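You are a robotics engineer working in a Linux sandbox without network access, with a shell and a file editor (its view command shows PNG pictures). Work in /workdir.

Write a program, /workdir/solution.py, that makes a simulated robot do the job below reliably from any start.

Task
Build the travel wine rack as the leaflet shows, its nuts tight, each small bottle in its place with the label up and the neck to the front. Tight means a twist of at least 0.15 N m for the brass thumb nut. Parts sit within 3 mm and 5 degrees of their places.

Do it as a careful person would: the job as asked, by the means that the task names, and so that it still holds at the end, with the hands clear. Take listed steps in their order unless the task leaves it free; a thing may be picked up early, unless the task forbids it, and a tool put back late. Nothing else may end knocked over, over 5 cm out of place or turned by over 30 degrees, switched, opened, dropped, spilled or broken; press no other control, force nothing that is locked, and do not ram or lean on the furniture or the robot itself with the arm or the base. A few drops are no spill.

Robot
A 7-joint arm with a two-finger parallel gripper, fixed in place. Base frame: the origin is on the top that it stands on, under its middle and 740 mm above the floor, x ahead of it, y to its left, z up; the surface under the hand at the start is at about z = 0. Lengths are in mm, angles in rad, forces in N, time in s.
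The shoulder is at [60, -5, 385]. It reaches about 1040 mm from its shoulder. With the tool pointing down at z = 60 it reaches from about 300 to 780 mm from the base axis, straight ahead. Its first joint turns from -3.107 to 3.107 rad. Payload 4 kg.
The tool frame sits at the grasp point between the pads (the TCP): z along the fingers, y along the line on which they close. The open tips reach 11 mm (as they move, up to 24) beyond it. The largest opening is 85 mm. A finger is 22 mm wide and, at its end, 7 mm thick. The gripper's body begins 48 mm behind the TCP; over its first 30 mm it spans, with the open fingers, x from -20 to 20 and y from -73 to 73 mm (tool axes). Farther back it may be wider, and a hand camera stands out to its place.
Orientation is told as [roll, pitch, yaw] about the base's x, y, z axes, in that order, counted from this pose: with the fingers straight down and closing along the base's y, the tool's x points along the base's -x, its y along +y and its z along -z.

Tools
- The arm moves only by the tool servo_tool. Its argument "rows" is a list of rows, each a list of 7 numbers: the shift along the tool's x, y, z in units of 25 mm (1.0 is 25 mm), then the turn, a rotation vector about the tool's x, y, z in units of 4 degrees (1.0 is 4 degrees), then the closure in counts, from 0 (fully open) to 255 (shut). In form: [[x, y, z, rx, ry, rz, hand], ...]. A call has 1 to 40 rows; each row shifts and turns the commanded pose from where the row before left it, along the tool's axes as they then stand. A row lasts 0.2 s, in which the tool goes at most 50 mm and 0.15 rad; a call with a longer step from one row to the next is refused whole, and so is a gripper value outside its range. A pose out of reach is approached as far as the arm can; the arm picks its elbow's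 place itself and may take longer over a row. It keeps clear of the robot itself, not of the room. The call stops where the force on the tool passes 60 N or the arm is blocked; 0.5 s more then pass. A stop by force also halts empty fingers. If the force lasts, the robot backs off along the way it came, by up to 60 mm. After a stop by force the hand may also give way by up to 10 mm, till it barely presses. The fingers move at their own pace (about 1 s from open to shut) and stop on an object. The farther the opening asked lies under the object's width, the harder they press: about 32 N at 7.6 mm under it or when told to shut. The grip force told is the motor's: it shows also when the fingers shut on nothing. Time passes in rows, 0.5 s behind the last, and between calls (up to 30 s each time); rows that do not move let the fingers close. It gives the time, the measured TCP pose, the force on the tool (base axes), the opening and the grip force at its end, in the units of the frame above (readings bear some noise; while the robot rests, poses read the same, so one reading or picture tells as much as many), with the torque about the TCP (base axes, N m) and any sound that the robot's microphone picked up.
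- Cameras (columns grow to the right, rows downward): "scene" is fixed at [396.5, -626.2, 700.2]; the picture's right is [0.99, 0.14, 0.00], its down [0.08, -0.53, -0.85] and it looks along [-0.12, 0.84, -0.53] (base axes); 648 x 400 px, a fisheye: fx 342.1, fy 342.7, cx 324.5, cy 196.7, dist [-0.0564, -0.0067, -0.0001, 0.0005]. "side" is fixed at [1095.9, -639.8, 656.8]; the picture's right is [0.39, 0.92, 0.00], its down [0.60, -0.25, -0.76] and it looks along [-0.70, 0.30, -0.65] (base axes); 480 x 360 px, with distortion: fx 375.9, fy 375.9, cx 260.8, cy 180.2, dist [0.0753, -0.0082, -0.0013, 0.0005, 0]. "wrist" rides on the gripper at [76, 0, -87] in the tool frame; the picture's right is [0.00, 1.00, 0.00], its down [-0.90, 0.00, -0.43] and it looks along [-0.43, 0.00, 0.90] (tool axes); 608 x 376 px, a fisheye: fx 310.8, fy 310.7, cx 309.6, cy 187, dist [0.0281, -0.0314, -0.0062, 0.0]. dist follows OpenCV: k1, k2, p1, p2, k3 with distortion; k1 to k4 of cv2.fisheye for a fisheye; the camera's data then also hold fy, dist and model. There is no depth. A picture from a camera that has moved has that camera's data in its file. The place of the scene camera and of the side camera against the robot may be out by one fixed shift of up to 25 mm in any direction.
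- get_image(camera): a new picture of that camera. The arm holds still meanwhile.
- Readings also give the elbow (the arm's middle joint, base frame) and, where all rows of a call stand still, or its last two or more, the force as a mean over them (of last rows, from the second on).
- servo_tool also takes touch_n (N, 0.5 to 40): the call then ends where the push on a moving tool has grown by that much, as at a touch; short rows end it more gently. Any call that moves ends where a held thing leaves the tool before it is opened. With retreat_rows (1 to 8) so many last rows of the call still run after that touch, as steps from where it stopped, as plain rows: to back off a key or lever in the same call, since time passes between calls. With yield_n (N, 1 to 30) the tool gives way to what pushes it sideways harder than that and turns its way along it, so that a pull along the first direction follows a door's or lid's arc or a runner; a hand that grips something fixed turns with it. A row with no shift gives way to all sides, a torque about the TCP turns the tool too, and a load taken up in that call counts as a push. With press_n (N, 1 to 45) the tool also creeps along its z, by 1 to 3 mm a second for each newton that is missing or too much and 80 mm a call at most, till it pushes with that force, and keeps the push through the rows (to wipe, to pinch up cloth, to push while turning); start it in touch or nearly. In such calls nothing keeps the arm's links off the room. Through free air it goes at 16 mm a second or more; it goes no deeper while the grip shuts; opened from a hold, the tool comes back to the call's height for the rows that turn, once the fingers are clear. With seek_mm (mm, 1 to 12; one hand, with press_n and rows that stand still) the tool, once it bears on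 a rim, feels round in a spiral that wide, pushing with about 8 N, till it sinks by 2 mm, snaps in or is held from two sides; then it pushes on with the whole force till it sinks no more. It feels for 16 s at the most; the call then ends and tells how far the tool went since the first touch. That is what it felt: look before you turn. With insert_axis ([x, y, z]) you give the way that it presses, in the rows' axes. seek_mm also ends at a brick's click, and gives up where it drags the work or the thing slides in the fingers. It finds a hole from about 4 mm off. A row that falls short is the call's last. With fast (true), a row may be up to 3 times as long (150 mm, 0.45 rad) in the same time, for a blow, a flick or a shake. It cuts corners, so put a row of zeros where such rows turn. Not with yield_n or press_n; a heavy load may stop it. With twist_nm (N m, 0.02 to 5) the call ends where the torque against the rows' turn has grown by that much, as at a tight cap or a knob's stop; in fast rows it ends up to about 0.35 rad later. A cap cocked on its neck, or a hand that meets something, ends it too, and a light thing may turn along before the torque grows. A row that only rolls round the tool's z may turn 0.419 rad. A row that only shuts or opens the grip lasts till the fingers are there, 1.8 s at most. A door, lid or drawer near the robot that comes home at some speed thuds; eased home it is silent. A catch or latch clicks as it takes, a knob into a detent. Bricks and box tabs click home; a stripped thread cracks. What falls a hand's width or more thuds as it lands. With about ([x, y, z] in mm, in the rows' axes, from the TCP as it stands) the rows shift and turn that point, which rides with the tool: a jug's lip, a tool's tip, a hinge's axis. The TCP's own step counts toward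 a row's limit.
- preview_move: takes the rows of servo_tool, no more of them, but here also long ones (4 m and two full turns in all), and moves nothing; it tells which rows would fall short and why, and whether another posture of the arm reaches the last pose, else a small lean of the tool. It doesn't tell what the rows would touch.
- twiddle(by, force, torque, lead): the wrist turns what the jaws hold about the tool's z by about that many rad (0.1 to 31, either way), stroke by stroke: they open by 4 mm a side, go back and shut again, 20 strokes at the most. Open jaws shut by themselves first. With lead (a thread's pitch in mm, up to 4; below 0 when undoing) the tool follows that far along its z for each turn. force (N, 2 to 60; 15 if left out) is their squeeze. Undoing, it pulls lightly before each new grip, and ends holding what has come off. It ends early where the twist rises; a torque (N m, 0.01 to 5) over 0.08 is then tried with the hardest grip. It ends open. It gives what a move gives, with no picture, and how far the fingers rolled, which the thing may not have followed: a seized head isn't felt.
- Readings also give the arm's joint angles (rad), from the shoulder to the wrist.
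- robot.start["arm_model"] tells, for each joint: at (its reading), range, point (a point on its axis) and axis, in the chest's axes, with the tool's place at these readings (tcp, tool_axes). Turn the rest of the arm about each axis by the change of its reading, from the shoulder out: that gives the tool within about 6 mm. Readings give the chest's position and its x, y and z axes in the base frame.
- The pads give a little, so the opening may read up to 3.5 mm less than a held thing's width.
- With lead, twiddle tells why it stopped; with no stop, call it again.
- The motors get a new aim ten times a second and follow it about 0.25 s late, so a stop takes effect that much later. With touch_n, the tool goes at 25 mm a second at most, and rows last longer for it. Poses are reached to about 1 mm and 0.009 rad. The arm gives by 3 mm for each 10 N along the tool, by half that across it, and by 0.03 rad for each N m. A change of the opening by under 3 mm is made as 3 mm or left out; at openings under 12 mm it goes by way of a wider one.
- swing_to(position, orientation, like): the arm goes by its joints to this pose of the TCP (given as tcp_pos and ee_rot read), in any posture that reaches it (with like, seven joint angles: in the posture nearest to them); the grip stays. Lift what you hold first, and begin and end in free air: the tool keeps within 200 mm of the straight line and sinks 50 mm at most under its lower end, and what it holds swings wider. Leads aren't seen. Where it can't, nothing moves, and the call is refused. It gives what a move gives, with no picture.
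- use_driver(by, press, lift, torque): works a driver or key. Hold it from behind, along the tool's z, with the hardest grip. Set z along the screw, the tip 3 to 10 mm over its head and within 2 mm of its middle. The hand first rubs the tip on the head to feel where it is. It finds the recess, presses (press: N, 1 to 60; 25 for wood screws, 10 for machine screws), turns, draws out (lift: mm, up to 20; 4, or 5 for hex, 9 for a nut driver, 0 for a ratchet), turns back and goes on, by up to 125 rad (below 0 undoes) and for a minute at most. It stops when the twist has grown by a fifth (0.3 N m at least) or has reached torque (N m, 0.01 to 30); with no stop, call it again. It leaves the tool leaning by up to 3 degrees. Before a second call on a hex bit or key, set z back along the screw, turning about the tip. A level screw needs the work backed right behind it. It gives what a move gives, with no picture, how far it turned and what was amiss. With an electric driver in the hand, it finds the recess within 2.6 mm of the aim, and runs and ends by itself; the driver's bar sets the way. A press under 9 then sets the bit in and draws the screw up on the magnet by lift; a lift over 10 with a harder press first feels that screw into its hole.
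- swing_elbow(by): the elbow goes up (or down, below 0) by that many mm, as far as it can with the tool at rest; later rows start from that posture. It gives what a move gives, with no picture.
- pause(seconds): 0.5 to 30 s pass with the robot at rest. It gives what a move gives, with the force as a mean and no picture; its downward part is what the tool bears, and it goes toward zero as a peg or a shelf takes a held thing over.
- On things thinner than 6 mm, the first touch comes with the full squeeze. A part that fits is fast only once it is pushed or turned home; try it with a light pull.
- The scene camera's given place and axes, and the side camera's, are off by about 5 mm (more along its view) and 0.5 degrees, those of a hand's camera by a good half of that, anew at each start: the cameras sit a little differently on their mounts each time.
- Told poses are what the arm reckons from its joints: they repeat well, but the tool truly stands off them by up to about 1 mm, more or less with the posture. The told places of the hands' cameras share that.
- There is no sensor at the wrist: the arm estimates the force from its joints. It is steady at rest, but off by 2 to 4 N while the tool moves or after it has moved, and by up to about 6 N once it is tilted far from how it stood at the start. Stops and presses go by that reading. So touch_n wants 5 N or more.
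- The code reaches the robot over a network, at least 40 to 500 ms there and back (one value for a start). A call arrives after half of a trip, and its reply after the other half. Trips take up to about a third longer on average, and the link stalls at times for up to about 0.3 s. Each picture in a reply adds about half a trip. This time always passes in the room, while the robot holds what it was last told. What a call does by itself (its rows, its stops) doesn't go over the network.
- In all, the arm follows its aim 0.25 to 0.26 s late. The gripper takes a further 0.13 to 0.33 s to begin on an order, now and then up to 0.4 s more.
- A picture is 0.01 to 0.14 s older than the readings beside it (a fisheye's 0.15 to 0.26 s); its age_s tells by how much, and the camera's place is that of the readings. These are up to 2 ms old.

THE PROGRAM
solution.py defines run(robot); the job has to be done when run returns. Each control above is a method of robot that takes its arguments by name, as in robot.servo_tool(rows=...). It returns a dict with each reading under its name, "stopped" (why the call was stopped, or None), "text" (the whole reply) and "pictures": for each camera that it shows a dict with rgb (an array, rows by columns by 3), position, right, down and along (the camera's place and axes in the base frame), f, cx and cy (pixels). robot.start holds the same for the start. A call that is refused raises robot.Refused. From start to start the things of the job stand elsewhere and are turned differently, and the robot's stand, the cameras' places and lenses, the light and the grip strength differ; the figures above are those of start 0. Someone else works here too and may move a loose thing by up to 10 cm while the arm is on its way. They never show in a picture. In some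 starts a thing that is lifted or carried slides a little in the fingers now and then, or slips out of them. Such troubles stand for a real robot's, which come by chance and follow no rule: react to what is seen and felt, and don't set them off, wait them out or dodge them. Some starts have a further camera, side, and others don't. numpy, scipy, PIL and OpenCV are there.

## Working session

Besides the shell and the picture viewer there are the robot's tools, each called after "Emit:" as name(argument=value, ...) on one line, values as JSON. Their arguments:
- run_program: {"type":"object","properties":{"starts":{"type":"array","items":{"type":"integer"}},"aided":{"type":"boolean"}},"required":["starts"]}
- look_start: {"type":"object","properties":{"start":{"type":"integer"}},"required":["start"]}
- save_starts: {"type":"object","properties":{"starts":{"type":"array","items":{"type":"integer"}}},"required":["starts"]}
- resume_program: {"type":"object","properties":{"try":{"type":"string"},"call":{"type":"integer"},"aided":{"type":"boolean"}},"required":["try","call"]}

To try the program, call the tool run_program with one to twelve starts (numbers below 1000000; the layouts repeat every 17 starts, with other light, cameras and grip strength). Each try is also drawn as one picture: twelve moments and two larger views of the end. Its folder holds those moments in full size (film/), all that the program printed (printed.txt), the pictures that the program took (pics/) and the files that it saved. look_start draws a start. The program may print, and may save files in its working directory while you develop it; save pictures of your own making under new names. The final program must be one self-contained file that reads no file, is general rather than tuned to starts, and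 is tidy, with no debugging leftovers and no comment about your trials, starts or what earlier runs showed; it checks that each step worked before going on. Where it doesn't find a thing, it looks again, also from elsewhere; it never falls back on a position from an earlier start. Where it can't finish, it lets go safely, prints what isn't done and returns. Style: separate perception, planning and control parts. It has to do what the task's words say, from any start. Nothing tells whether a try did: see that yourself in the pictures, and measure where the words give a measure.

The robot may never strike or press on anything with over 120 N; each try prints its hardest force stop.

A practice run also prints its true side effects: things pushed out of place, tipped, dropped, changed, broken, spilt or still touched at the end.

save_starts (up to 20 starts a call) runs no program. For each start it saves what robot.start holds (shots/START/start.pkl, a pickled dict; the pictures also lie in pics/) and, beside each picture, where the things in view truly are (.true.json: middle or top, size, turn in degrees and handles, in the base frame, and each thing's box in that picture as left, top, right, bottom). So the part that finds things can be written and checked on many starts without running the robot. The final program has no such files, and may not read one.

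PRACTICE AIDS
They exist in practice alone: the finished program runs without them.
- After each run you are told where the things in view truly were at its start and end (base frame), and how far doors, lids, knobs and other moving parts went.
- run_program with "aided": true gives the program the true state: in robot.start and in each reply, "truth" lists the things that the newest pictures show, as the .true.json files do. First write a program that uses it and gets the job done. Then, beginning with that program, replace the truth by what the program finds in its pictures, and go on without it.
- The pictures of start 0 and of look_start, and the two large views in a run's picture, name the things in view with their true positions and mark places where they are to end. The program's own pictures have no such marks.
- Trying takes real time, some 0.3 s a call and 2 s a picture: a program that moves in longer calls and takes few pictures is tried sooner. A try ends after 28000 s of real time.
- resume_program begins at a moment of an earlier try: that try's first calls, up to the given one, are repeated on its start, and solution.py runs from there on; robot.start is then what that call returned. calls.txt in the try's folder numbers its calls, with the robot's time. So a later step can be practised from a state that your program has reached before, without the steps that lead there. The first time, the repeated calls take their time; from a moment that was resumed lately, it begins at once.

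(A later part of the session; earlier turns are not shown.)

```bash
cd /workdir; cat src/r_handle.py src/s_job.py
```

```text
# =============================================================================
# Control: taking, threading, laying down and screwing
# =============================================================================
TWIST, RIDE = 0.25, 0.7
RAIL_TRIES = [(0, 0, 0), (0, 0, 0), (0, 0.7, 0), (0, -0.7, 0), (0, 0, 0.006), (0, 0, -0.006), (1.5, 0, 0), (-1.5, 0, 0),
              (0, 1.4, 0), (0, -1.4, 0)]
ROUND_TRIES = [(0, 0, 0), (2, 0, 0), (-2, 0, 0), (0, 0, 0), (0, 2, 0), (0, -2, 0)]


class Handler(Surveyor):
    """Moves one part at a time, watching and feeling how it goes."""

    def __init__(self, arm, scene):
        super().__init__(arm, scene)
        self.move = self.seen_hold = None

    def holding(self):
        return self.scene.held is not None and abs(self.arm.opening - self.scene.held.kind.width) < 3.6

    def feel(self, goal, step, touch_n):
        """Moves gently; tells whether something was touched."""
        stopped = self.arm.move(goal, step=step, touch_n=touch_n)
        if stopped and "force" not in stopped:
            raise Mishap(stopped)
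        return bool(stopped)

    def sight(self, part, view, within):
        """Refits a part to a view; a loose one that is not there is forgotten."""
        yaw = 0 if part.kind in ROUND else 0.004 * within
        fit = self.scene.fit(part, [view], ROUND_SLACK if part.kind in ROUND else LYING_SLACK, [within, within, 0, 0, 0, yaw])
        if fit.quality < IN_SIGHT:
            if not part.fitted:
                self.scene.parts.remove(part)
            raise Mishap(f"the {part} is not where it was")
        part.pose = fit.pose

    def reach(self, part, grasp):
        """Brings the open fingers down on either side of a part."""
        arm = self.arm
        self.sight(part, arm.look(), 7)
        self.sight(part, self.look_from(backed(part.pose @ grasp.tool, 45)), 3)
        if self.feel(part.pose @ grasp.tool, 5, 7):
            raise Mishap(f"the fingers met something beside the {part}")
        for _ in range(3):
            arm.land(part.pose @ grasp.tool, 0.3, 0.003, 5)
            self.sight(part, arm.look(), 2)
            if np.abs(arm.tool.step_to(part.pose @ grasp.tool)[:2]).max() < 1.3:
                break

    def take(self, move):
        arm, scene, part, grasp = self.arm, self.scene, move.part, move.grasp
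        self.move, part.pose = move, move.start
        arm.set_opening(grasp.opening)
        self.cruise(within_reach(backed(part.pose @ grasp.tool, 130)))
        self.reach(part, grasp)
        move.start, scene.held, scene.hold = part.pose, part, arm.tool.inverse @ part.pose
        arm.grip(SHUT)
        if not self.holding():
            raise Mishap(f"the fingers did not close on the {part}")
        self.seen_hold = None
        self.sight_hold(self.look_from(arm.aim.shifted(40 * UP)))

    def sight_hold(self, view):
        """Refits the held part in the hand; gives how it has shifted."""
        scene, part = self.scene, self.scene.held
        long = part.kind not in ROUND
        for search in ([3 * long, 1, 4, 0, 0, 0], [12 * long, 1, 10, 0, 0.15 * long, 0]):
            fit = scene.fit(part, [view], HOLD_SLACK[part.kind], search)
            if fit.quality > IN_SIGHT:
                break
        if not self.holding() or fit.quality < IN_SIGHT:
            raise Mishap(f"the {part} has slipped")
        seen, before = view.tool.inverse @ fit.pose, scene.hold
        if part.kind not in ROUND:
            scene.hold = seen
        elif self.seen_hold is None:
            self.seen_hold = seen
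        elif np.linalg.norm(seen.p - self.seen_hold.p) > 1.5:
            scene.hold, self.seen_hold = seen @ self.seen_hold.inverse @ before, seen
        return before.step_to(scene.hold)

    def carrying(self, place, z):
        """The tool pose that has the held part at this height over a place on the rack."""
        return self.scene.base.pose @ Pose([place.p[0], place.p[1], z], place.R) @ self.scene.hold.inverse

    def held_z(self):
        return self.arm.tool(self.scene.hold.p)[2]

    def hover(self, place, z):
        """Brings the held part over a place on the rack, and looks at both."""
        for _ in range(3):
            if np.linalg.norm((self.carrying(place, z).p - self.arm.aim.p)[:2]) > 10:
                self.cruise(self.carrying(place, z))
            else:
                self.go(self.carrying(place, z), step=12, rest=6)
            view = self.arm.look()
            self.sight_hold(view)
            if self.sight_base(view):
                return view
        raise Mishap("the base is not seen clearly from over it")

    def find_rods(self, place):
        """Gets the held part's holes over the rods' tips; gives the place where it did."""
        arm, scene, kind = self.arm, self.scene, self.scene.held.kind
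        enough = 1.1 if kind is NUTS else 5.0
        for attempt, (x, y, yaw) in enumerate(RAIL_TRIES if kind is RAILS else ROUND_TRIES):
            view = self.hover(place, ROD_TOP + 28)
            aim = place.shifted(0.7 * scene.rod_offset(view, place)) if kind is NUTS else place
            aim = aim @ Pose.flat(x, y, 0, yaw)
            self.go(self.carrying(aim, ROD_TOP + 12))
            if not self.feel(self.carrying(aim, ROD_TOP + 4), 4, 7):
                arm.land(self.carrying(aim, ROD_TOP + 4), tries=6)
                self.feel(self.carrying(aim, ROD_TOP - 8), 3, 6)
            depth = ROD_TOP - self.held_z()
            if kind is RAILS and depth > 4:
                depth -= ROD_X * abs(self.sight_hold(self.look_from(arm.aim))[4])
            if -4 < depth < enough and (kind is SPACERS or kind is NUTS and attempt >= 3):
                arm.seek()
                aim = Pose(scene.base.pose.inverse(arm.tool(scene.hold.p)), place.R)
                depth = ROD_TOP - self.held_z()
            if enough < depth < (4.5 if kind is NUTS else 20) and np.linalg.norm((aim.p - place.p)[:2]) < 5:
                return aim
        raise Mishap(f"the {kind.name} does not go onto the rods")

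    def thread(self, place):
        """Slides the held rail or spacer down the rods to its place."""
        for _ in range(3):
            aim = self.find_rods(place)
            if not self.feel(self.carrying(aim, place.p[2] + 5), 5, 14):
                self.feel(self.carrying(aim, place.p[2] - 4), 2, 6)
            if self.held_z() < place.p[2] + 12:
                return self.let_go(self.scene.base.pose @ place, True)
            self.go(self.carrying(aim, ROD_TOP + 28), step=8)
        raise Mishap(f"the {self.scene.held} sticks on the rods")

    def lay_down(self, goal, fitted):
        """Sets the held part down from just above its goal."""
        def tool(over):
            return goal.shifted(over * UP) @ self.scene.hold.inverse
        if not self.feel(tool(4), 5, 9):
            self.arm.land(tool(4), 0.3, 0.003, 5)
            self.feel(tool(-4), 1, 5)
        if self.held_z() > goal.p[2] + 6:
            raise Mishap(f"the {self.scene.held} met something on its way down")
        self.let_go(goal, fitted)

    def cradle(self, place):
        self.hover(place, max(place.p[2] + 60, ROD_TOP + BOTTLE_R + 10))
        self.lay_down(self.scene.base.pose @ place, True)

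    def adjust(self, move):
        """Lifts a bottle that lies a little off its place, and shifts it by that much."""
        correction = move.goal @ move.start.inverse
        self.take(move)
        self.lay_down(correction @ move.start, True)
        move.part.pose = move.goal

    def park(self, goal):
        self.cruise(goal.shifted(60 * UP) @ self.scene.hold.inverse)
        self.sight_hold(self.arm.look())
        self.lay_down(goal, False)

    def let_go(self, pose, fitted):
        part = self.scene.held
        self.arm.grip(self.move.grasp.opening)
        part.pose, part.fitted, self.scene.held = pose, fitted, None
        self.go(backed(self.arm.aim, 30), step=10)

    def perch(self, place):
        """Leaves the held nut on the tip of its rod."""
        self.find_rods(place)
        self.let_go(self.scene.base.pose @ Pose([*place.p[:2], self.held_z()], place.R), True)

    def sight_nut(self, nut, views, slack):
        fit = self.scene.fit(nut, views, [*slack, 0, 0, 0], [*(1.5 * np.array(slack)), 0, 0, 0])
        if fit.quality < IN_SIGHT:
            raise Mishap("a nut is not seen on its rod")
        nut.pose = fit.pose

    def twiddle_down(self, nut, grasp):
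        """Lets the wrist run a nut down; tells whether its twist rose twice running."""
        arm, risen, left = self.arm, 0, turning_left(nut)
        while left > 0.5:
            reply = arm.call("twiddle", by=min(31, left), force=60 if risen else 15, torque=TWIST, lead=THREAD_PITCH)
            if reply["stopped"] and "rose" not in reply["stopped"]:
                raise Mishap(reply["stopped"])
            risen = risen + 1 if reply["stopped"] else 0
            left -= max(reply["fingers rolled"], 0.5)
            nut.pose.p[2] = max(NUT_Z, nut.pose.p[2] - THREAD_PITCH * reply["fingers rolled"] / (2 * np.pi))
            arm.land(hand(nut.pose(grasp.tool.p), lean_and_yaw(arm.tool)[1]), 0.5, 0.02, 4)
            if risen == 2:
                return True
        return False

    def stroke(self, nut, grasp, yaws):
        """Turns a nut on with the hardest grip, and goes back open.  Tells whether
        it stood fast, which shows in that its corners force the jaws apart."""
        arm = self.arm
        heights = np.maximum(nut.pose.p[2] - THREAD_PITCH * (yaws[0] - np.array(yaws)) / (2 * np.pi), NUT_Z)
        arm.grip(SHUT)
        if abs(arm.opening - NUTS.width) > 3.6:
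            raise Mishap("the fingers did not close on the nut")
        narrowest = arm.opening
        for end in range(2, len(yaws), 2):
            unhindered(arm.follow([Pose.flat(*nut.pose.p[:2], heights[i], yaws[i]) @ grasp.tool for i in (end - 1, end)]))
            narrowest = min(narrowest, arm.opening)
            fast = arm.opening > narrowest + RIDE
            if fast:
                break
        arm.grip(grasp.opening)
        nut.pose.p[2] = heights[end]
        views = [self.look_from(arm.aim)]
        unhindered(arm.follow([Pose.flat(*nut.pose.p, yaw) @ grasp.tool for yaw in yaws[end::-1] + 4 * yaws[:1]]))
        self.sight_nut(nut, views + [arm.look()], (0.7, 0.7, 0.2))
        arm.land(Pose.flat(*nut.pose.p, yaws[0]) @ grasp.tool, 0.5, 0.02, 4)
        return fast

    def stroke_down(self, nut, grasp, yaws):
        """Runs a nut down with a leaning hand; tells whether it stood fast twice running."""
        fast = 0
        for _ in range(int(turning_left(nut) / (yaws[0] - yaws[-2])) + 2):
            fast = fast + 1 if self.stroke(nut, grasp, yaws) else 0
            if fast == 2:
                return True
        return False

    def tighten(self, nut):
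        """Runs a perched nut down its rod till it is tight."""
        arm, scene = self.arm, self.scene
        grasp, yaws = plan_stroke(nut.pose.p)
        nut.pose = Pose.flat(*nut.pose.p, yaws[0] if grasp.lean else np.mean(yaws))
        self.move = Move(nut, nut.pose, grasp, nut.pose, 0)
        arm.set_opening(grasp.opening)
        self.cruise(within_reach(backed(Pose.flat(*nut.pose.p, np.mean(yaws)) @ grasp.tool, 85)))
        self.reach(nut, grasp)
        tight = self.stroke_down(nut, grasp, yaws) if grasp.lean else self.twiddle_down(nut, grasp)
        nut.pose.p[2] = max(nut.pose.p[2], NUT_Z)
        self.sight_nut(nut, [self.look_from(arm.aim)], (0.3, 0.3, 3))
        if not tight or nut.pose.p[2] > NUT_Z + 1.5:
            raise Mishap("a nut does not get tight")
        nut.pose = min((scene.base.pose @ place for place in rod_places(NUT_Z).values()),
                       key=lambda pose: np.linalg.norm(pose.p - nut.pose.p))
        nut.slack = False
        self.go(backed(arm.aim, 30), step=10)

    def put_back(self):
        """Sets the held part down by touch where it was taken."""
        arm, scene, start = self.arm, self.scene, self.move.start
        self.cruise(start.shifted(60 * UP) @ scene.hold.inverse)
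        with suppress(Mishap):
            self.sight_hold(arm.look())
        self.feel(start.shifted(-4 * UP) @ scene.hold.inverse, 2, 6)
        self.let_go(start, False)

    def free(self):
        """Empties the hand and backs it off, whatever it was doing."""
        arm, scene = self.arm, self.scene
        if self.holding():
            return self.put_back()
        if scene.held:
            scene.parts.remove(scene.held)
            scene.held = None
        if self.move and arm.aim.p[2] < CRUISE_Z - 30:
            arm.grip(self.move.grasp.opening)
            self.go(within_reach(backed(arm.aim, 40)), step=10)

    def retire(self):
        """Leaves the hand open, empty and clear of everything."""
        with suppress(Trouble):
            self.free()
        if self.holding():
            with suppress(Trouble):
                self.feel(Pose([*self.arm.aim.p[:2], 20], self.arm.aim.R), 3, 6)
            self.arm.grip(self.move.grasp.opening)
        self.arm.move(aloft(self.arm.aim, max(HIGH_Z - 30, self.arm.aim.p[2])), step=20)


# =============================================================================
# The job
# =============================================================================
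TRIES = 6


class Builder:
    """Follows the leaflet, step by step."""

    def __init__(self, robot):
        self.arm, self.scene = Arm(robot), Scene()
        self.hands = Handler(self.arm, self.scene)
        self.steps = [("two lower rails", RAILS, rail_places(LOWER_Z)),
                      ("the lower bottles", BOTTLES, bottle_places(LOWER_ROW, LOWER_Z)),
                      ("four spacers", SPACERS, rod_places(SPACER_Z)),
                      ("two upper rails", RAILS, rail_places(UPPER_Z)),
                      ("four nuts", NUTS, rod_places(NUT_Z)),
                      ("the upper bottles", BOTTLES, bottle_places(UPPER_ROW, UPPER_Z))]

    def survey(self):
        self.hands.find_kit(self.hands.find_base())

    def build(self):
        while self.steps:
            _, kind, places = self.steps[0]
            mishaps, shaken, checked = 0, False, False
            while not checked:
                try:
                    if shaken:
                        self.recover(places)
                    elif self.open_places(places):
                        self.advance(kind, self.open_places(places))
                    else:
                        self.check(places)
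                        checked = True
                    shaken = False
                except Mishap as mishap:
                    print(f"Trying again: {mishap}.")
                    mishaps, shaken = mishaps + 1, True
                    if mishaps > TRIES:
                        raise
            self.steps.pop(0)

    def in_place(self, places):
        """The fitted parts at these places."""
        points = self.scene.base.pose([place.p for place in places.values()])
        return [part for part in self.scene.parts if part.fitted and np.linalg.norm(points - part.pose.p, axis=1).min() < 15]

    def check(self, places):
        self.hands.inspect(self.in_place(places))
        if self.open_places(places):
            raise Mishap("a part is not in its place")

    def open_places(self, places):
        fitted = [part.pose.p for part in self.scene.parts if part.fitted and not part.slack]
        return {name: place for name, place in places.items()
                if all(np.linalg.norm(self.scene.base.pose(place.p) - point) > 10 for point in fitted)}

    def plan(self, kind, places):
        scene = self.scene
        goals = {name: scene.base.pose @ place for name, place in places.items()}
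        if kind is BOTTLES:
            return plan_bottles(scene, goals)
        goal = next(iter(goals.values()))
        moves = [plan_move(scene, part, [goal]) for part in scene.loose(kind)]
        return min(filter(None, moves), key=lambda move: move.cost, default=None)

    def advance(self, kind, places):
        """Makes one move towards filling these places."""
        for part in self.scene.parts:
            if part.fitted and part.slack:
                return self.hands.tighten(part)
        move = self.plan(kind, places)
        if move is None:
            raise Trouble(f"no {kind.name} can be brought to its place")
        place = self.scene.base.pose.inverse @ move.goal
        if kind is BOTTLES and np.linalg.norm(move.goal.p - move.start.p) < 10:
            return self.hands.adjust(move)
        self.hands.take(move)
        if kind is NUTS:
            self.hands.perch(place)
        elif kind is not BOTTLES:
            self.hands.thread(place)
        elif place.p[2] > SPACER_Z:
            self.hands.cradle(place)
        else:
            self.hands.park(move.goal)

    def recover(self, places):
        """Frees the hand, and looks again where things may have changed."""
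        scene, hands = self.scene, self.hands
        spots = [hands.move.start.p]
        if scene.held and not hands.holding():
            spots.insert(0, self.arm.tool.p)
        hands.free()
        self.arm.set_opening(OPEN)
        if hands.move.part.fitted:
            hands.inspect([part for part in self.in_place(places) if part.slack])
        if scene.missing() or not hands.move.part.fitted:
            hands.review(spots)


def run(robot):
    builder = Builder(robot)
    try:
        builder.survey()
        builder.build()
        print("The rack is built.")
    except (Trouble, robot.Refused) as trouble:
        print(f"Stopped: {trouble}. Not done: {', '.join(step[0] for step in builder.steps)}.")
    finally:
        with suppress(robot.Refused):
            builder.hands.retire()
```

```bash
cd /workdir; cat src/p_arm.py src/q_survey.py src/m_plan.py
```

```text
# =============================================================================
# Control: the arm
# =============================================================================
OPEN, SHUT = 85.0, 0.0


class Arm:
    """Moves the hand, and keeps track of the pose that the robot was last told."""

    def __init__(self, robot):
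        self.robot = robot
        self.closure = 0
        self.dither = np.random.default_rng(0)
        self._note(robot.start)
        self.aim = self.tool
        self.mount = self.tool.inverse @ told_camera(robot.start["pictures"]["wrist"])

    def _note(self, reply):
        self.reply = reply
        self.tool = Pose(reply["tcp_pos"], Rotation.from_euler("xyz", reply["ee_rot"]).as_matrix() @ TOOL_DOWN)
        self.opening = reply["gripper_width"]
        self.force = np.array(reply["contact_force"], float)
        self.torque = np.array(reply["wrist_torque"], float)
        self.joints = reply["joint angles"]
        return reply

    def call(self, tool, **arguments):
        """Uses a tool that leaves the hand wherever it sees fit."""
        reply = self._note(getattr(self.robot, tool)(**arguments))
        self.aim = self.tool
        return reply

    def seek(self):
        """Presses lightly downwards and feels round for a hole."""
        rows = [[0, 0, 0, 0, 0, 0, self.closure]] * 5
        self.call("servo_tool", rows=rows, press_n=8, seek_mm=4, insert_axis=(-UP @ self.aim.R).tolist())

    def _rows(self, poses):
        rows = []
        for pose in poses:
            step = self.aim.step_to(pose)
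            rows.append([*(step[:3] / 25).tolist(), *(step[3:] / np.radians(4)).tolist(), self.closure])
            self.aim = pose
        return rows

    def follow(self, poses, **how):
        """Runs through the poses, one a row; tells why it stopped, if it did."""
        rows = self._rows(poses)
        for first in range(0, len(rows), 40):
            stopped = self._note(self.robot.servo_tool(rows=rows[first:first + 40], **how))["stopped"]
            if stopped:
                self.aim = self.tool
                return stopped
        return None

    def error(self):
        """Where the tool is against its aim, in the base's axes."""
        return np.append(self.tool.p - self.aim.p, Rotation.from_matrix(self.tool.R @ self.aim.R.T).as_rotvec())

    def _adopt(self, error):
        self.aim = Pose(self.aim.p + error[:3], turn(error[3:]) @ self.aim.R)

    def move(self, goal, step=45.0, rest=0, **how):
        return self.follow(path(self.aim, goal, self.joints[6], step) + [goal] * rest, **how)

    def travel(self, *goals, rest=0):
        """A long move, with at most one long roll in it.  Rolling swings the elbow
        out, so the move is made in legs, and the elbow is righted between them."""
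        poses = [pose for start, goal in zip((self.aim,) + goals, goals) for pose in path(start, goal, self.joints[6], 45.0)]
        while poses:
            if elbow_swerve(self.reply["elbow"], self.tool) > 60:
                self.call("swing_elbow", by=300)
            leg = list(takewhile(lambda pose: abs(wrap(wrist_roll(pose) - wrist_roll(poses[0]))) < 1.9, poses))
            poses = poses[len(leg):]
            stopped = self.follow(leg + leg[-1:] * (0 if poses else rest))
            if stopped:
                return stopped
        return None

    def land(self, goal, within=0.25, yaw_within=0.0015, tries=14):
        """Comes to rest on a pose more finely than the motors' least step, by
        leaving it along the axes that are still out and coming back."""
        limits = np.array([within, within, 1.0, 0.005, 0.005, yaw_within])
        least = np.array([0.55, 0.55, 1.0, 0.005, 0.005, 0.005])
        self.move(goal, rest=4)
        for attempt in range(tries):
            error = self.error()
            out = np.abs(error) > limits * (1 + max(0, attempt - 6) / 8)
            if not out.any():
                break
            self._adopt(error * np.where(np.abs(error) > least, 0.7, 0.2) * out)
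            away = out * self.dither.uniform(2, 4, 6) * self.dither.choice([-1, 1], 6)
            detour = Pose(goal.p + [away[0], away[1], abs(away[2])], turn(0.007 * away[3:]) @ goal.R)
            self.follow([detour] * 2 + [goal] * 5)
        return attempt

    def set_opening(self, width):
        self.closure = 255 if width <= 0 else int(np.clip(round((85.3 - width) / 0.335), 0, 255))

    def grip(self, width):
        self.set_opening(width)
        self.follow([self.aim])

    def look(self):
        picture = self.robot.get_image(camera="wrist")["pictures"]["wrist"]
        return View(picture, self.tool, self.opening, self.mount)


# =============================================================================
# Control: moving about and looking round
# =============================================================================
HIGH_Z, NEAR_Z, CLOSE_Z = 330.0, 255.0, 182.0
AHEAD = np.array([450.0, 0.0, 0.0])


def unhindered(stopped):
    if stopped:
        raise Mishap(stopped)


class Surveyor:
    """Takes the hand about in free air and fills the scene from what it sees."""

    def __init__(self, arm, scene):
        self.arm, self.scene = arm, scene

    def go(self, goal, **how):
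        unhindered(self.arm.move(goal, **how))

    def cruise(self, goal):
        """Goes up, across, and down to a pose, and rests there."""
        height = max(CRUISE_Z, goal.p[2], self.arm.aim.p[2])
        unhindered(self.arm.travel(aloft(self.arm.aim, height), aloft(goal, height)))
        unhindered(self.arm.travel(goal, rest=6))

    def look_from(self, goal):
        self.go(goal, rest=6)
        return self.arm.look()

    def look_round(self, place, height, rolls=(-2.35, -0.8, 0.8, 2.35)):
        poses = round_of_looks(place, height, rolls)[::-1 if wrist_roll(self.arm.aim) > 0 else 1]
        self.cruise(poses[0])
        views = [self.arm.look()]
        for pose in poses[1:]:
            unhindered(self.arm.travel(pose, rest=6))
            views.append(self.arm.look())
        return views

    def find_base(self):
        """Finds the base, learns on it how the camera sits, and finds its front."""
        arm, scene = self.arm, self.scene
        here = arm.tool.p
        for place in (here, (here + AHEAD) / 2, AHEAD, AHEAD + [0, -np.sign(here[1]) * 250, 0]):
            views = self.look_round(place, max(here[2], HIGH_Z))
            if scene.find_base(views, place):
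                break
        else:
            raise Trouble("the base was not found")
        arm.mount = views[0].mount
        for _ in range(3):
            overview = self.look_round(scene.base.pose.p, HIGH_Z)
            if not scene.find_base(overview, scene.base.pose.p):
                continue
            views = self.look_round(scene.base.pose.p, CLOSE_Z, (-2.4, -1.2, 0.0, 1.2, 2.4))
            for x in (-90, 90):
                unhindered(arm.travel(*round_of_looks(scene.base.pose([x, 0, 0]), CLOSE_Z, (x / 60,)), rest=6))
                views.append(arm.look())
            if scene.calibrate(views, scene.base.pose) and scene.calibrate(views, scene.base.pose):
                arm.mount = views[0].mount
                for view in overview:
                    view.remount(arm.mount)
                self.find_front()
                return overview
        raise Trouble("the base was not seen clearly")

    def find_front(self):
        scene = self.scene
        for x, y in ((0, 178), (50, 190), (-50, 165)):
            evidence = []
            for side in (-1, 1):
                self.cruise(viewpoint(scene.base.pose([x, side * y, 300]), scene.base.pose([x, 0, 0])))
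                view = self.arm.look()
                self.sight_base(view)
                evidence.append(np.nan_to_num(strip_evidence(view, scene.base.pose)))
            if max(evidence) > max(0.13, 2 * min(evidence)):
                scene.base.pose = scene.base.pose @ Pose.flat(0, 0, 0, np.pi * np.argmax(evidence))
                return
        raise Trouble("the brass strip was not found")

    def sight_base(self, view):
        """Refits the base to a view; if it is not there, looks round for it."""
        scene = self.scene
        fit = scene.fit(scene.base, [view], BASE_SLACK, [4, 4, 0, 0, 0, 0.015])
        if fit.quality > IN_SIGHT:
            scene.move_base(fit.pose)
            return True
        for height in (HIGH_Z, NEAR_Z):
            if scene.find_base_again(self.look_round(scene.base.pose.p, height)):
                return False
        raise Trouble("the base was lost from sight")

    def find_kit(self, overview):
        scene = self.scene
        scene.find_parts(overview, scene.base.pose.p, 540, (BOTTLES, RAILS))
        places, scene.parts = clusters(scene.parts), []
        self.search(places)
        scene.beds = [bottle.pose for bottle in scene.loose(BOTTLES)]
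        scene.bench = bench_outline(scene.others())

    def inspect(self, parts):
        """Looks round the rack to see whether these fitted parts are in their places."""
        for height in (HIGH_Z - 30, HIGH_Z + 20):
            views = self.look_round(self.scene.base.pose.p, height)
            if self.scene.find_base_again(views):
                return self.scene.inspect(parts, views)
        raise Trouble("the base was lost from sight")

    def review(self, places):
        """Forgets the loose parts round these places, and finds them anew."""
        scene = self.scene
        stale = [part for part in scene.parts
                 if not part.fitted and any(np.linalg.norm((part.pose.p - place)[:2]) < 170 for place in places)]
        scene.parts = [part for part in scene.parts if part not in stale]
        self.search(places + clusters(stale))

    def search(self, places):
        """Looks round at these places, and then elsewhere, till no part is missing."""
        scene = self.scene
        for place in places:
            if scene.missing():
                scene.find_parts(self.look_round(place, NEAR_Z), place, 240)
        known = sorted(scene.others(), key=lambda part: np.linalg.norm(part.pose.p - places[0]) if places else 0)
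        for place in clusters(known, 110):
            if scene.missing():
                scene.find_parts(self.look_round(place, HIGH_Z - 30, (-2.7, -1.6, -0.5, 0.5, 1.6, 2.7)), place, 320)

# =============================================================================
# Planning: poses of the hand, reach and paths
# =============================================================================
SHOULDER = np.array([60.0, 0.0, 385.0])
WRIST_BACK = 309.5
ARM_LONGEST, ARM_SHORTEST = 722.0, 253.0
CAMERA_AT = np.array([76.0, 0.0, -87.0])


def hand(point, yaw, pitch=0.0, roll=0.0):
    """The tool pointing down, then tipped.  Its camera looks along the yaw."""
    return Pose(point, Rotation.from_euler("yxz", [pitch, roll, yaw]).as_matrix() @ TOOL_DOWN)


def azimuth(point):
    return np.arctan2(point[1] - SHOULDER[1], point[0] - SHOULDER[0])


def lean_and_yaw(tool):
    """Splits a tool's orientation into a yaw and the lean that follows it."""
    axis = np.cross(UP, -tool.R[:, 2])
    size = np.linalg.norm(axis)
    lean = axis * np.arcsin(min(size, 1.0)) / max(size, 1e-9)
    return lean, Pose(R=turn(-lean) @ tool.R @ TOOL_DOWN).yaw


def wrist_roll(tool):
    """About what the last joint reads at this pose, with the elbow upright."""
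    return wrap(lean_and_yaw(tool)[1] - azimuth(tool([0, 0, -WRIST_BACK])) - np.pi)


def stretch(tool):
    return np.linalg.norm(tool([0, 0, -WRIST_BACK]) - SHOULDER)


def elbow_swerve(elbow, tool):
    """How far the elbow stands beside the upright plane through shoulder and wrist."""
    bearing = azimuth(tool([0, 0, -WRIST_BACK]))
    return abs((elbow - SHOULDER) @ [-np.sin(bearing), np.cos(bearing), 0])


def path(start, goal, roll_now, step):
    """Poses from start to goal, swung round the arm's column and never through
    the end stop of the last joint."""
    (lean0, yaw0), (lean1, yaw1) = lean_and_yaw(start), lean_and_yaw(goal)
    sweep = wrap(azimuth(goal.p) - azimuth(start.p))
    spin = wrap(yaw1 - yaw0)
    if abs(spin) > 0.3:
        spin += 2 * np.pi * np.round((wrist_roll(goal) - roll_now + sweep - spin) / (2 * np.pi))
    ends = [pose.p - SHOULDER for pose in (start, goal)]
    radii = [np.hypot(end[0], end[1]) for end in ends]
    length = np.linalg.norm([radii[1] - radii[0], sweep * max(radii), ends[1][2] - ends[0][2]])
    count = int(max(length / step, np.hypot(spin, np.linalg.norm(lean1 - lean0)) / 0.135)) + 1
    poses = []
    for share in np.arange(1, count + 1) / count:
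        point = start.p + share * (goal.p - start.p)
        if abs(sweep) > 0.25:
            bearing = azimuth(start.p) + share * sweep
            point[:2] = SHOULDER[:2] + np.interp(share, (0, 1), radii) * np.array([np.cos(bearing), np.sin(bearing)])
        poses.append(Pose(point, turn(lean0 + share * (lean1 - lean0)) @ turn([0, 0, yaw0 + share * spin]) @ TOOL_DOWN))
    return poses
```

```bash
cd /workdir; cat src/n_grasp.py; cat dev/ev.sh dev/ctx.sh dev/lg.sh; cat dev/dbg.py
```

```text
# =============================================================================
# Planning: grasps and places
# =============================================================================
CRUISE_Z = 245.0
TIP_GAP = 2.5
ROLL_LIMIT = 2.8
LEAST_CLEARANCE = 1.5
STROKE_STEP, LEAST_STROKE, MOST_STROKE, SPARE_TURNS = 0.14, 14, 20, 3


class Grasp:
    """A pose of the tool in a part's frame, and the opening to come and go with."""

    def __init__(self, tool, opening, lean=0.0):
        self.tool, self.opening, self.lean = tool, opening, abs(lean)


def tipped(point, height, pitch, roll=0.0):
    """The hand this far over a point, then tipped about it, facing either way."""
    pivot = Pose(point, Rotation.from_euler("yx", [pitch, roll]).as_matrix())
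    return [pivot @ hand(height * UP, yaw) for yaw in (0, np.pi)]


@lru_cache(None)
def grasps(kind):
    """The ways to hold a kind of part, upright ones first."""
    tip = tip_reach(kind.width)
    found = []
    if kind is RAILS:
        for along, pitch in product((0, -34, 34), np.radians(range(-36, 37, 3))):
            point = [along, 0, TIP_GAP + 11 * abs(np.sin(pitch))]
            found += [Grasp(tool, 26, abs(pitch) + abs(along) / 200) for tool in tipped(point, tip, pitch)]
    elif kind is BOTTLES:
        for pitch, roll in product(np.radians(range(-24, 25, 6)), np.radians(range(-30, 31, 3))):
            most = (BOTTLE_R - TIP_GAP - 35 * abs(np.sin(roll)) - 11 * abs(np.sin(pitch))) / np.cos(roll)
            for depth in {min(most, 15), min(most, 8)}:
                found += [Grasp(tool, 55, np.hypot(0.6 * pitch, roll) + (15 - depth) / 50)
                          for tool in tipped([BOTTLE_BALANCE, 0, 0], tip - depth, pitch, roll) if depth > 3.5]
    else:
        for pitch in np.radians(range(-24, 25, 4)):
            low = SPACER_H - tip + 7 if kind is SPACERS else TIP_GAP + 11 * abs(np.sin(pitch))
            tool = tipped([0, 0, low + 5], tip - (12 if kind is SPACERS else 5), pitch)[0]
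            found.append(Grasp(tool, round(kind.width + 10), pitch))
    camera_high = [grasp for grasp in found if grasp.tool.R[2, 0] > -0.3]
    return sorted(camera_high, key=lambda grasp: grasp.lean)


def alike(kind, pose):
    """The poses in which a part would look just as it does in this one."""
    count = {RAILS: 2, BOTTLES: 1}.get(kind, 24)
    return [pose @ Pose.flat(0, 0, 0, 2 * np.pi * i / count) for i in range(count)]


def reachable(tool):
    return ARM_SHORTEST < stretch(tool) < ARM_LONGEST and abs(wrist_roll(tool)) < ROLL_LIMIT


def bench_outline(parts):
    """The lines round the arm's column and these parts.  Beyond them, walls may stand."""
    return ConvexHull(np.vstack([SHOULDER] + [part.pose(part.kind.corners) for part in parts])[:, :2]).equations


def allowed(tool, bench):
    """Whether the arm gets to this pose without leaning its wrist out into the room."""
    tip, wrist = ((bench[:, :2] @ point[:2] + bench[:, 2]).max() for point in (tool.p, tool([0, 0, -WRIST_BACK])))
    return wrist < max(55, tip + 10) and reachable(tool)


def within_reach(tool):
    """This pose, moved towards or away from the column till the arm gets there."""
    bearing = azimuth(tool.p)
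    inward = -2 * np.array([np.cos(bearing), np.sin(bearing), 0])
    for _ in range(200):
        if ARM_SHORTEST <= stretch(tool) <= ARM_LONGEST:
            break
        tool = tool.shifted(inward if stretch(tool) > ARM_LONGEST else -inward)
    return tool


def backed(tool, by):
    return tool.nudged([0, 0, -by, 0, 0, 0])


def aloft(tool, height):
    return within_reach(Pose([tool.p[0], tool.p[1], height], tool.R))


class Obstacles:
    """The surfaces of some parts, as far as a hand at one of these places could meet them."""

    def __init__(self, parts, places):
        points = np.vstack([part.pose(part.kind.skin) for part in parts])
        owners = np.repeat(np.arange(len(parts)), [len(part.kind.skin) for part in parts])
        near = np.any([np.linalg.norm((points - place.p)[:, :2], axis=1) < 100 + 1.3 * (points[:, 2] - place.p[2])
                       for place in places], 0)
        self.points, self.owners, self.count = points[near], owners[near], len(parts)

    def gaps(self, tool, opening):
        """How near the hand comes to each part, up to 10 mm."""
        local = tool.inverse(self.points)
        close = (local[:, 2] < -68) | ((np.abs(local[:, 0]) < 30) & (local[:, 2] < 35))
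        gaps = np.full(self.count, 10.0)
        np.minimum.at(gaps, self.owners[close], np.min([solid.distance(local[close]) for solid in hand_solids(opening)], 0))
        return gaps


def easiest(poses, grasp, obstacles, bench, dislike=lambda tool: 0.0):
    """Of these poses of a part, the one where this grasp is least awkward."""
    best, least = None, np.inf
    for pose in sorted(poses, key=lambda pose: abs(wrist_roll(pose @ grasp.tool))):
        tool = pose @ grasp.tool
        cost = dislike(tool) + 0.02 * (wrist_roll(tool) / ROLL_LIMIT) ** 4
        if cost < least and allowed(tool, bench):
            clearance = obstacles.gaps(tool, grasp.opening).min()
            cost += 0.004 * (10 - clearance) if clearance > LEAST_CLEARANCE else np.inf
            if cost < least:
                best, least = pose, cost
    return best, least


def plan_stroke(point):
    """The most upright grasp that can turn a nut at this point, and the yaws of one clockwise stroke."""
    for grasp in grasps(NUTS):
        groups = groupby(np.arange(4 * np.pi, 0, -STROKE_STEP), lambda yaw: reachable(Pose.flat(*point, yaw) @ grasp.tool))
        yaws = max((list(group) for usable, group in groups if usable), key=len, default=[])
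        if len(yaws) >= LEAST_STROKE:
            return grasp, yaws[max(0, len(yaws) - MOST_STROKE) // 2:][:MOST_STROKE]
    raise Trouble("a nut is out of reach")


def turning_left(nut):
    """The most that a nut may need to be turned."""
    return 2 * np.pi * (max(nut.pose.p[2] - NUT_Z, 0) / THREAD_PITCH + SPARE_TURNS)


class Move:
    """A part, the way round that it is to be thought of, a grasp and a goal."""

    def __init__(self, part, start, grasp, goal, cost):
        self.part, self.start, self.grasp, self.goal, self.cost = part, start, grasp, goal, cost


def plan_move(scene, part, goals):
    """The least awkward way to take a part and to leave it at one of the goals."""
    starts = alike(part.kind, part.pose) if part.kind in ROUND else [part.pose]
    ends = [pose for goal in goals for pose in alike(part.kind, goal)]
    here, there = Obstacles(scene.others(part), [part.pose]), Obstacles(scene.others(part), goals)
    dislike = clutter(part)
    best, least = None, np.inf
    for grasp in grasps(part.kind):
        if grasp.lean > least:
            break
        if not any(reachable(start @ grasp.tool) for start in starts):
            continue
        start, taking = easiest(starts, grasp, here, scene.bench, dislike)
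        if grasp.lean + taking < least:
            end, leaving = easiest(ends, grasp, there, scene.bench)
            if grasp.lean + taking + leaving < least:
                least = grasp.lean + taking + leaving
                best = Move(part, start, grasp, end, least)
    return best


def plan_bottles(scene, goals):
    """The first move of the cheapest way to bring bottles to their goals, given by
    colour.  On the way, any loose bottle may be parked in an empty bed."""
    bottles = scene.loose(BOTTLES)
    still = scene.others(*bottles)
    beds = scene.beds + [bed @ Pose.flat(-6, 0, 0, np.pi) for bed in scene.beds]
    slots = [bottle.pose for bottle in bottles] + beds + list(goals.values())
    ghosts = [Part(BOTTLES, slot) for slot in slots]
    bits = 1 << np.arange(len(slots))
    parking = [i for i in range(len(bottles), len(bottles) + len(beds)) if not any(map(ghosts[i].overlaps, still))]
    homes = [slots.index(goals[bottle.colour]) if bottle.colour in goals else None for bottle in bottles]
    sharing = [bits @ [ghost.overlaps(other) for other in ghosts] for ghost in ghosts]
    leans = np.array([grasp.lean for grasp in grasps(BOTTLES)])

    @lru_cache(None)
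    def ways(slot):
        """For each grasp at a slot: whether it can be used, and the slots that it needs empty."""
        obstacles = Obstacles(ghosts + still, [slots[slot]])
        usable, needs = np.zeros(len(leans), bool), np.zeros(len(leans), int)
        for i, grasp in enumerate(grasps(BOTTLES)):
            tool = slots[slot] @ grasp.tool
            if allowed(tool, scene.bench):
                tight = obstacles.gaps(tool, grasp.opening) <= LEAST_CLEARANCE
                usable[i], needs[i] = not tight[len(slots):].any(), bits @ tight[:len(slots)] & ~sharing[slot]
        return usable, needs

    def pending(state):
        return sum(home not in (None, slot) for slot, home in zip(state, homes))

    queue, seen = [(0.0, 0.0, tuple(range(len(bottles))), ())], set()
    while queue and len(seen) < 5000:
        _, cost, state, first = heappop(queue)
        if not pending(state):
            return plan_move(scene, bottles[first[0]], [slots[first[1]]])
        if state in seen:
            continue
        seen.add(state)
        for i, (slot, home) in enumerate(zip(state, homes)):
            taken = bits[list(state)].sum() - bits[slot]
            for to in [] if slot == home else parking + [home] * (home is not None):
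                if not sharing[to] & (taken | bits[slot] * (to != home)):
                    (here, needs_here), (there, needs_there) = ways(slot), ways(to)
                    total = cost + 1 + leans[here & there & ((needs_here | needs_there) & taken == 0)].min(initial=np.inf)
                    if total < np.inf:
                        after = state[:i] + (to,) + state[i + 1:]
                        heappush(queue, (total + pending(after), total, after, first or (i, to)))
    return None


def rail_places(z):
    return {"back": Pose.flat(0, ROD_Y, z), "front": Pose.flat(0, -ROD_Y, z)}


def rod_places(z):
    return {number: Pose(foot + z * UP) for number, foot in enumerate(ROD_FEET)}


def bottle_places(row, rail_z):
    return {colour: Pose.flat(CRADLE_PITCH * (i - 1), BOTTLE_Y, rail_z + BOTTLE_OVER_RAIL, -np.pi / 2)
            for i, colour in enumerate(row)}


def round_of_looks(place, height, rolls=(-2.35, -0.8, 0.8, 2.35)):
    """Upright poses over a place that differ by a roll of the last joint."""
    over = within_reach(hand([place[0], place[1], height], 0)).p
    return [hand(over, azimuth(over) + np.pi + roll) for roll in rolls]


def viewpoint(eye, target):
    """An upright pose with the camera at the eye, looking at the target as nearly as it can."""
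    wanted = np.arctan2(target[1] - eye[1], target[0] - eye[0])
    for swerve in sorted(np.arange(-1.2, 1.3, 0.1), key=abs):
        tool = hand([0, 0, 0], wanted + swerve)
        tool = within_reach(tool.shifted(eye - tool(CAMERA_AT)))
        if abs(wrist_roll(tool)) < ROLL_LIMIT:
            break
    return tool


def clusters(parts, radius=200.0):
    """The middles of the groups in which these parts lie."""
    points, middles = np.array([part.pose.p for part in parts]).reshape(-1, 3), []
    while len(points):
        near = np.linalg.norm(points - points[0], axis=1) < radius
        near |= np.linalg.norm(points - points[near].mean(0), axis=1) < radius
        middles.append(points[near].mean(0))
        points = points[~near]
    return middles
#!/bin/bash
# ev.sh run [from-pattern]: the main events
grep -E '^(==|!!|find|    SOUND)' /workdir/runs/$1/log.txt | sed -e 's/-0\.0\b/0/g; s/\b0\.0\b/0/g; s/; the commanded.*//; s/pitch,roll //; s/\(SOUND c[0-9]*\).*heard:/\1/' | cut -c1-${W:-120} | awk '/^find/{n++; if(n>1){last=$0; next}} !/^find/{if(n>1)print last" (x"n")"; n=0} {print}' | sed -n "/${2:-==}/,\$p"
#!/bin/bash
# ctx.sh run before after [n-th]
f=/workdir/runs/$1/log.txt
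n=$(grep -n '^!! ' $f | sed -n "${4:-1}p" | cut -d: -f1)
sed -n "$((n-$2)),$((n+$3))p" $f | sed -e 's/ T \[[^]]*\]//' -e 's/-0\.0\b/0/g; s/\b0\.0\b/0/g' | cut -c1-${W:-150}
#!/bin/bash
# lg.sh run from-call to-call
awk -v a=$2 -v b=$3 '{if(match($0,/ c[0-9]+/)){c=substr($0,RSTART+2,RLENGTH-2)+0} if(c>=a&&c<=b)print}' /workdir/runs/$1/log.txt | sed -e 's/ T \[[^]]*\]//' -e 's/ e \[[^]]*\]//' -e 's/ el[0-9]* J .*\] [-0-9.]*//' -e 's/-0\.0\b/0/g; s/\b0\.0\b/0/g; s/^ *//; s/\(SOUND c[0-9]*\).*heard:/\1/' | grep -v swing_elbow | cut -c1-${W:-130}


import json, pickle, os, sys, copy, glob
np.set_printoptions(precision=2,suppress=True,linewidth=200)
def ps(p): return np.concatenate([p.p,np.degrees(Rotation.from_matrix(p.R).as_euler('xyz'))])
def fm(a,n=1): return '['+' '.join('%.*f'%(n,x) for x in a)+']'
NL=[0]; NC=[0]; LOG=open('log.txt','w',buffering=1)
def log(*a): print(*a,file=LOG)
_look=Arm.look
def _dlook(a):
    v=_look(a); NL[0]+=1; NC[0]+=1
    with open('looks.txt','a') as f: f.write(json.dumps(dict(tool=[v.tool.p.tolist(),v.tool.R.tolist()],opening=v.opening,mount=[v.mount.p.tolist(),v.mount.R.tolist()],t=a.reply['t']))+'\n')
    return v
Arm.look=_dlook
def show(a,tag=''):
    l=a.reply; log('   ',tag,'c%d t%.0f'%(NC[0],l['t']),fm(l['tcp_pos']),'e',fm(a.error()*[1,1,1,57.3,57.3,57.3]),'F',fm(l['contact_force']),'T',fm(l['wrist_torque'],2),'w',l['gripper_width'],'g%.0f'%l['grip_force'],'el%.0f'%elbow_swerve(l['elbow'],a.tool),'J',fm(np.array(a.joints)[[2,6]],2),'%.2f'%wrist_roll(a.tool),(l.get('stopped') or '').replace('stopped in row','r').replace('the force on the tool changed by as much as was asked','touch').split('; the commanded')[0][:160])
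_note=Arm._note
def _dnote(a,r):
    NC[0]+=1; x=_note(a,r); t=r.get('text','')
    for w in ('thud','click','crack','heard','sound'):
        if w in t: log('    SOUND c%d'%NC[0],t[max(0,t.index(w)-60):t.index(w)+80].replace('\n',' ')); break
    return x
Arm._note=_dnote; NC[0]=-1
_follow=Arm.follow
def _dfollow(a,poses,**how):
    r=_follow(a,poses,**how); OP.append((a.opening,a.torque[2]))
    if r or how or np.abs(a.error()[:3]).max()>25: show(a,'>'+','.join('%s'%k[:2] for k in how))
    return r
Arm.follow=_dfollow
def wrapm(cls,name,before=None,after=None):
    f=getattr(cls,name)
    def g(s,*a,**k):
        if before: before(s,*a,**k)
        r=f(s,*a,**k)
        if after: after(s,r,*a,**k)
        return r
    setattr(cls,name,g)
QUIET=[0]; ALL=[0]; OP=[]
wrapm(Arm,'grip',after=lambda a,r,w:QUIET[0] or show(a,'grip%d'%w))
wrapm(Arm,'land',after=lambda a,r,*x,**k:show(a,'land%d'%r))
wrapm(Arm,'call',after=lambda a,r,t,**k:show(a,t+' %s'%r.get('fingers rolled','')))
_fit=Scene.fit
def _dfit(s,part,views,slack,search=None):
    f=_fit(s,part,views,slack,search)
    if len(views)<=2 or f.quality>.6 or ALL[0]: log('  L%d'%(NL[0]-1),'HELD' if part is s.held else '',part,fm(ps(part.pose.inverse@f.pose)),'q%.2f'%f.quality,' '.join('%s%.1f'%(k,v) for k,v in sorted(f.shares.items())))
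    return f
Scene.fit=_dfit
wrapm(Scene,'calibrate',after=lambda s,r,v,p:log('calib',r,fm(v[0].mount.p),fm(ps(s.base.pose)) if s.base else ''))
wrapm(Scene,'find_parts',after=lambda s,r,v,c,*x:log('find',fm(c),'missing',[(k.name,c) for k,c in s.missing()]))
wrapm(Handler,'take',before=lambda s,m:log('== TAKE',m.part,fm(ps(m.start)),'to',fm(ps(s.scene.base.pose.inverse@m.goal)),'pitch,roll',fm(np.degrees(np.arcsin(m.grasp.tool.R[2,:2]))),'c%d'%NC[0]))
wrapm(Handler,'feel',after=lambda s,r,*a:s.scene.held and log('      z %.1f'%s.held_z()))
wrapm(Handler,'stroke',before=lambda *a:(QUIET.__setitem__(0,1),OP.clear()),after=lambda s,r,n,g,y:(QUIET.__setitem__(0,0),log('   stroke c%d t%.0f z%.1f'%(NC[0],s.arm.reply['t'],n.pose.p[2]),r,' '.join('%.1f/%.2f'%o for o in OP if o[0]<25))))
wrapm(Handler,'tighten',before=lambda s,n:log('== TIGHTEN',fm(n.pose.p),'lean %.2f'%plan_stroke(n.pose.p)[0].lean,len(plan_stroke(n.pose.p)[1]),'c%d'%NC[0]))
wrapm(Surveyor,'inspect',before=lambda s,p:log('== INSPECT c%d'%NC[0]))
wrapm(Scene,'rod_offset',after=lambda s,r,v,p:log('  stub',fm(r@s.base.pose.R.T@v.tool.R)))
wrapm(Scene,'inspect',before=lambda *a:ALL.__setitem__(0,1),after=lambda *a:ALL.__setitem__(0,0))
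_mi=Trouble.__init__
def _dmi(e,*a): log('!! MISHAP c%d'%NC[0],*a); _mi(e,*a)
Trouble.__init__=_dmi
KINDS={k.name:k for k in (BASE,RAILS,SPACERS,NUTS,BOTTLES)}
def _dump(b,*a):
    sc=b.scene; P=lambda p:(p.p,p.R); a=b.arm
    pickle.dump(dict(base=P(sc.base.pose),parts=[(p.kind.name,P(p.pose),p.colour,(p.fitted,p.slack),[(v.rgb,P(v.tool),v.opening) for v in p.views] if p.kind is NUTS and not p.fitted else []) for p in sc.parts],beds=[P(p) for p in sc.beds],bench=sc.bench,mount=P(a.mount),aim=P(a.aim),closure=a.closure,steps=len(b.steps),pic={k:v for k,v in PIC.items() if k!='rgb'}),open('ck%04d.pkl'%NC[0],'wb'))
wrapm(Builder,'advance',before=_dump)
PIC={}
_run=run
def run(robot):
    ck=open('/workdir/dev/resume').read().strip() if os.path.exists('/workdir/dev/resume') else ''
    if not ck: PIC.update(robot.start['pictures']['wrist']); return _run(robot)
    d=pickle.load(open('/workdir/runs/'+ck,'rb')); NC[0]=int(ck[-8:-4])-1; PIC.update(d['pic'])
    robot.start['pictures']={'wrist':d['pic']}
    def survey(b):
        sc,a=b.scene,b.arm; sc.base=Part(BASE,Pose(*d['base'])); sc.beds=[Pose(*p) for p in d['beds']]; sc.bench=d.get('bench'); a.mount=Pose(*d['mount']); a.aim=Pose(*d['aim']); a.closure=d['closure']
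        for k,p,c,f,vs in d['parts']:
            sc.parts.append(Part(KINDS[k],Pose(*p),c,[View(dict(d['pic'],rgb=r),Pose(*t),o,a.mount) for r,t,o in vs])); sc.parts[-1].fitted,sc.parts[-1].slack=f if isinstance(f,tuple) else (f,k=='nut')
        b.steps=b.steps[-d['steps']:]
        if sc.bench is None: sc.bench=bench_outline(sc.others()+[Part(BOTTLES,p) for p in sc.beds])
    Builder.survey=survey
    _run(robot)
```

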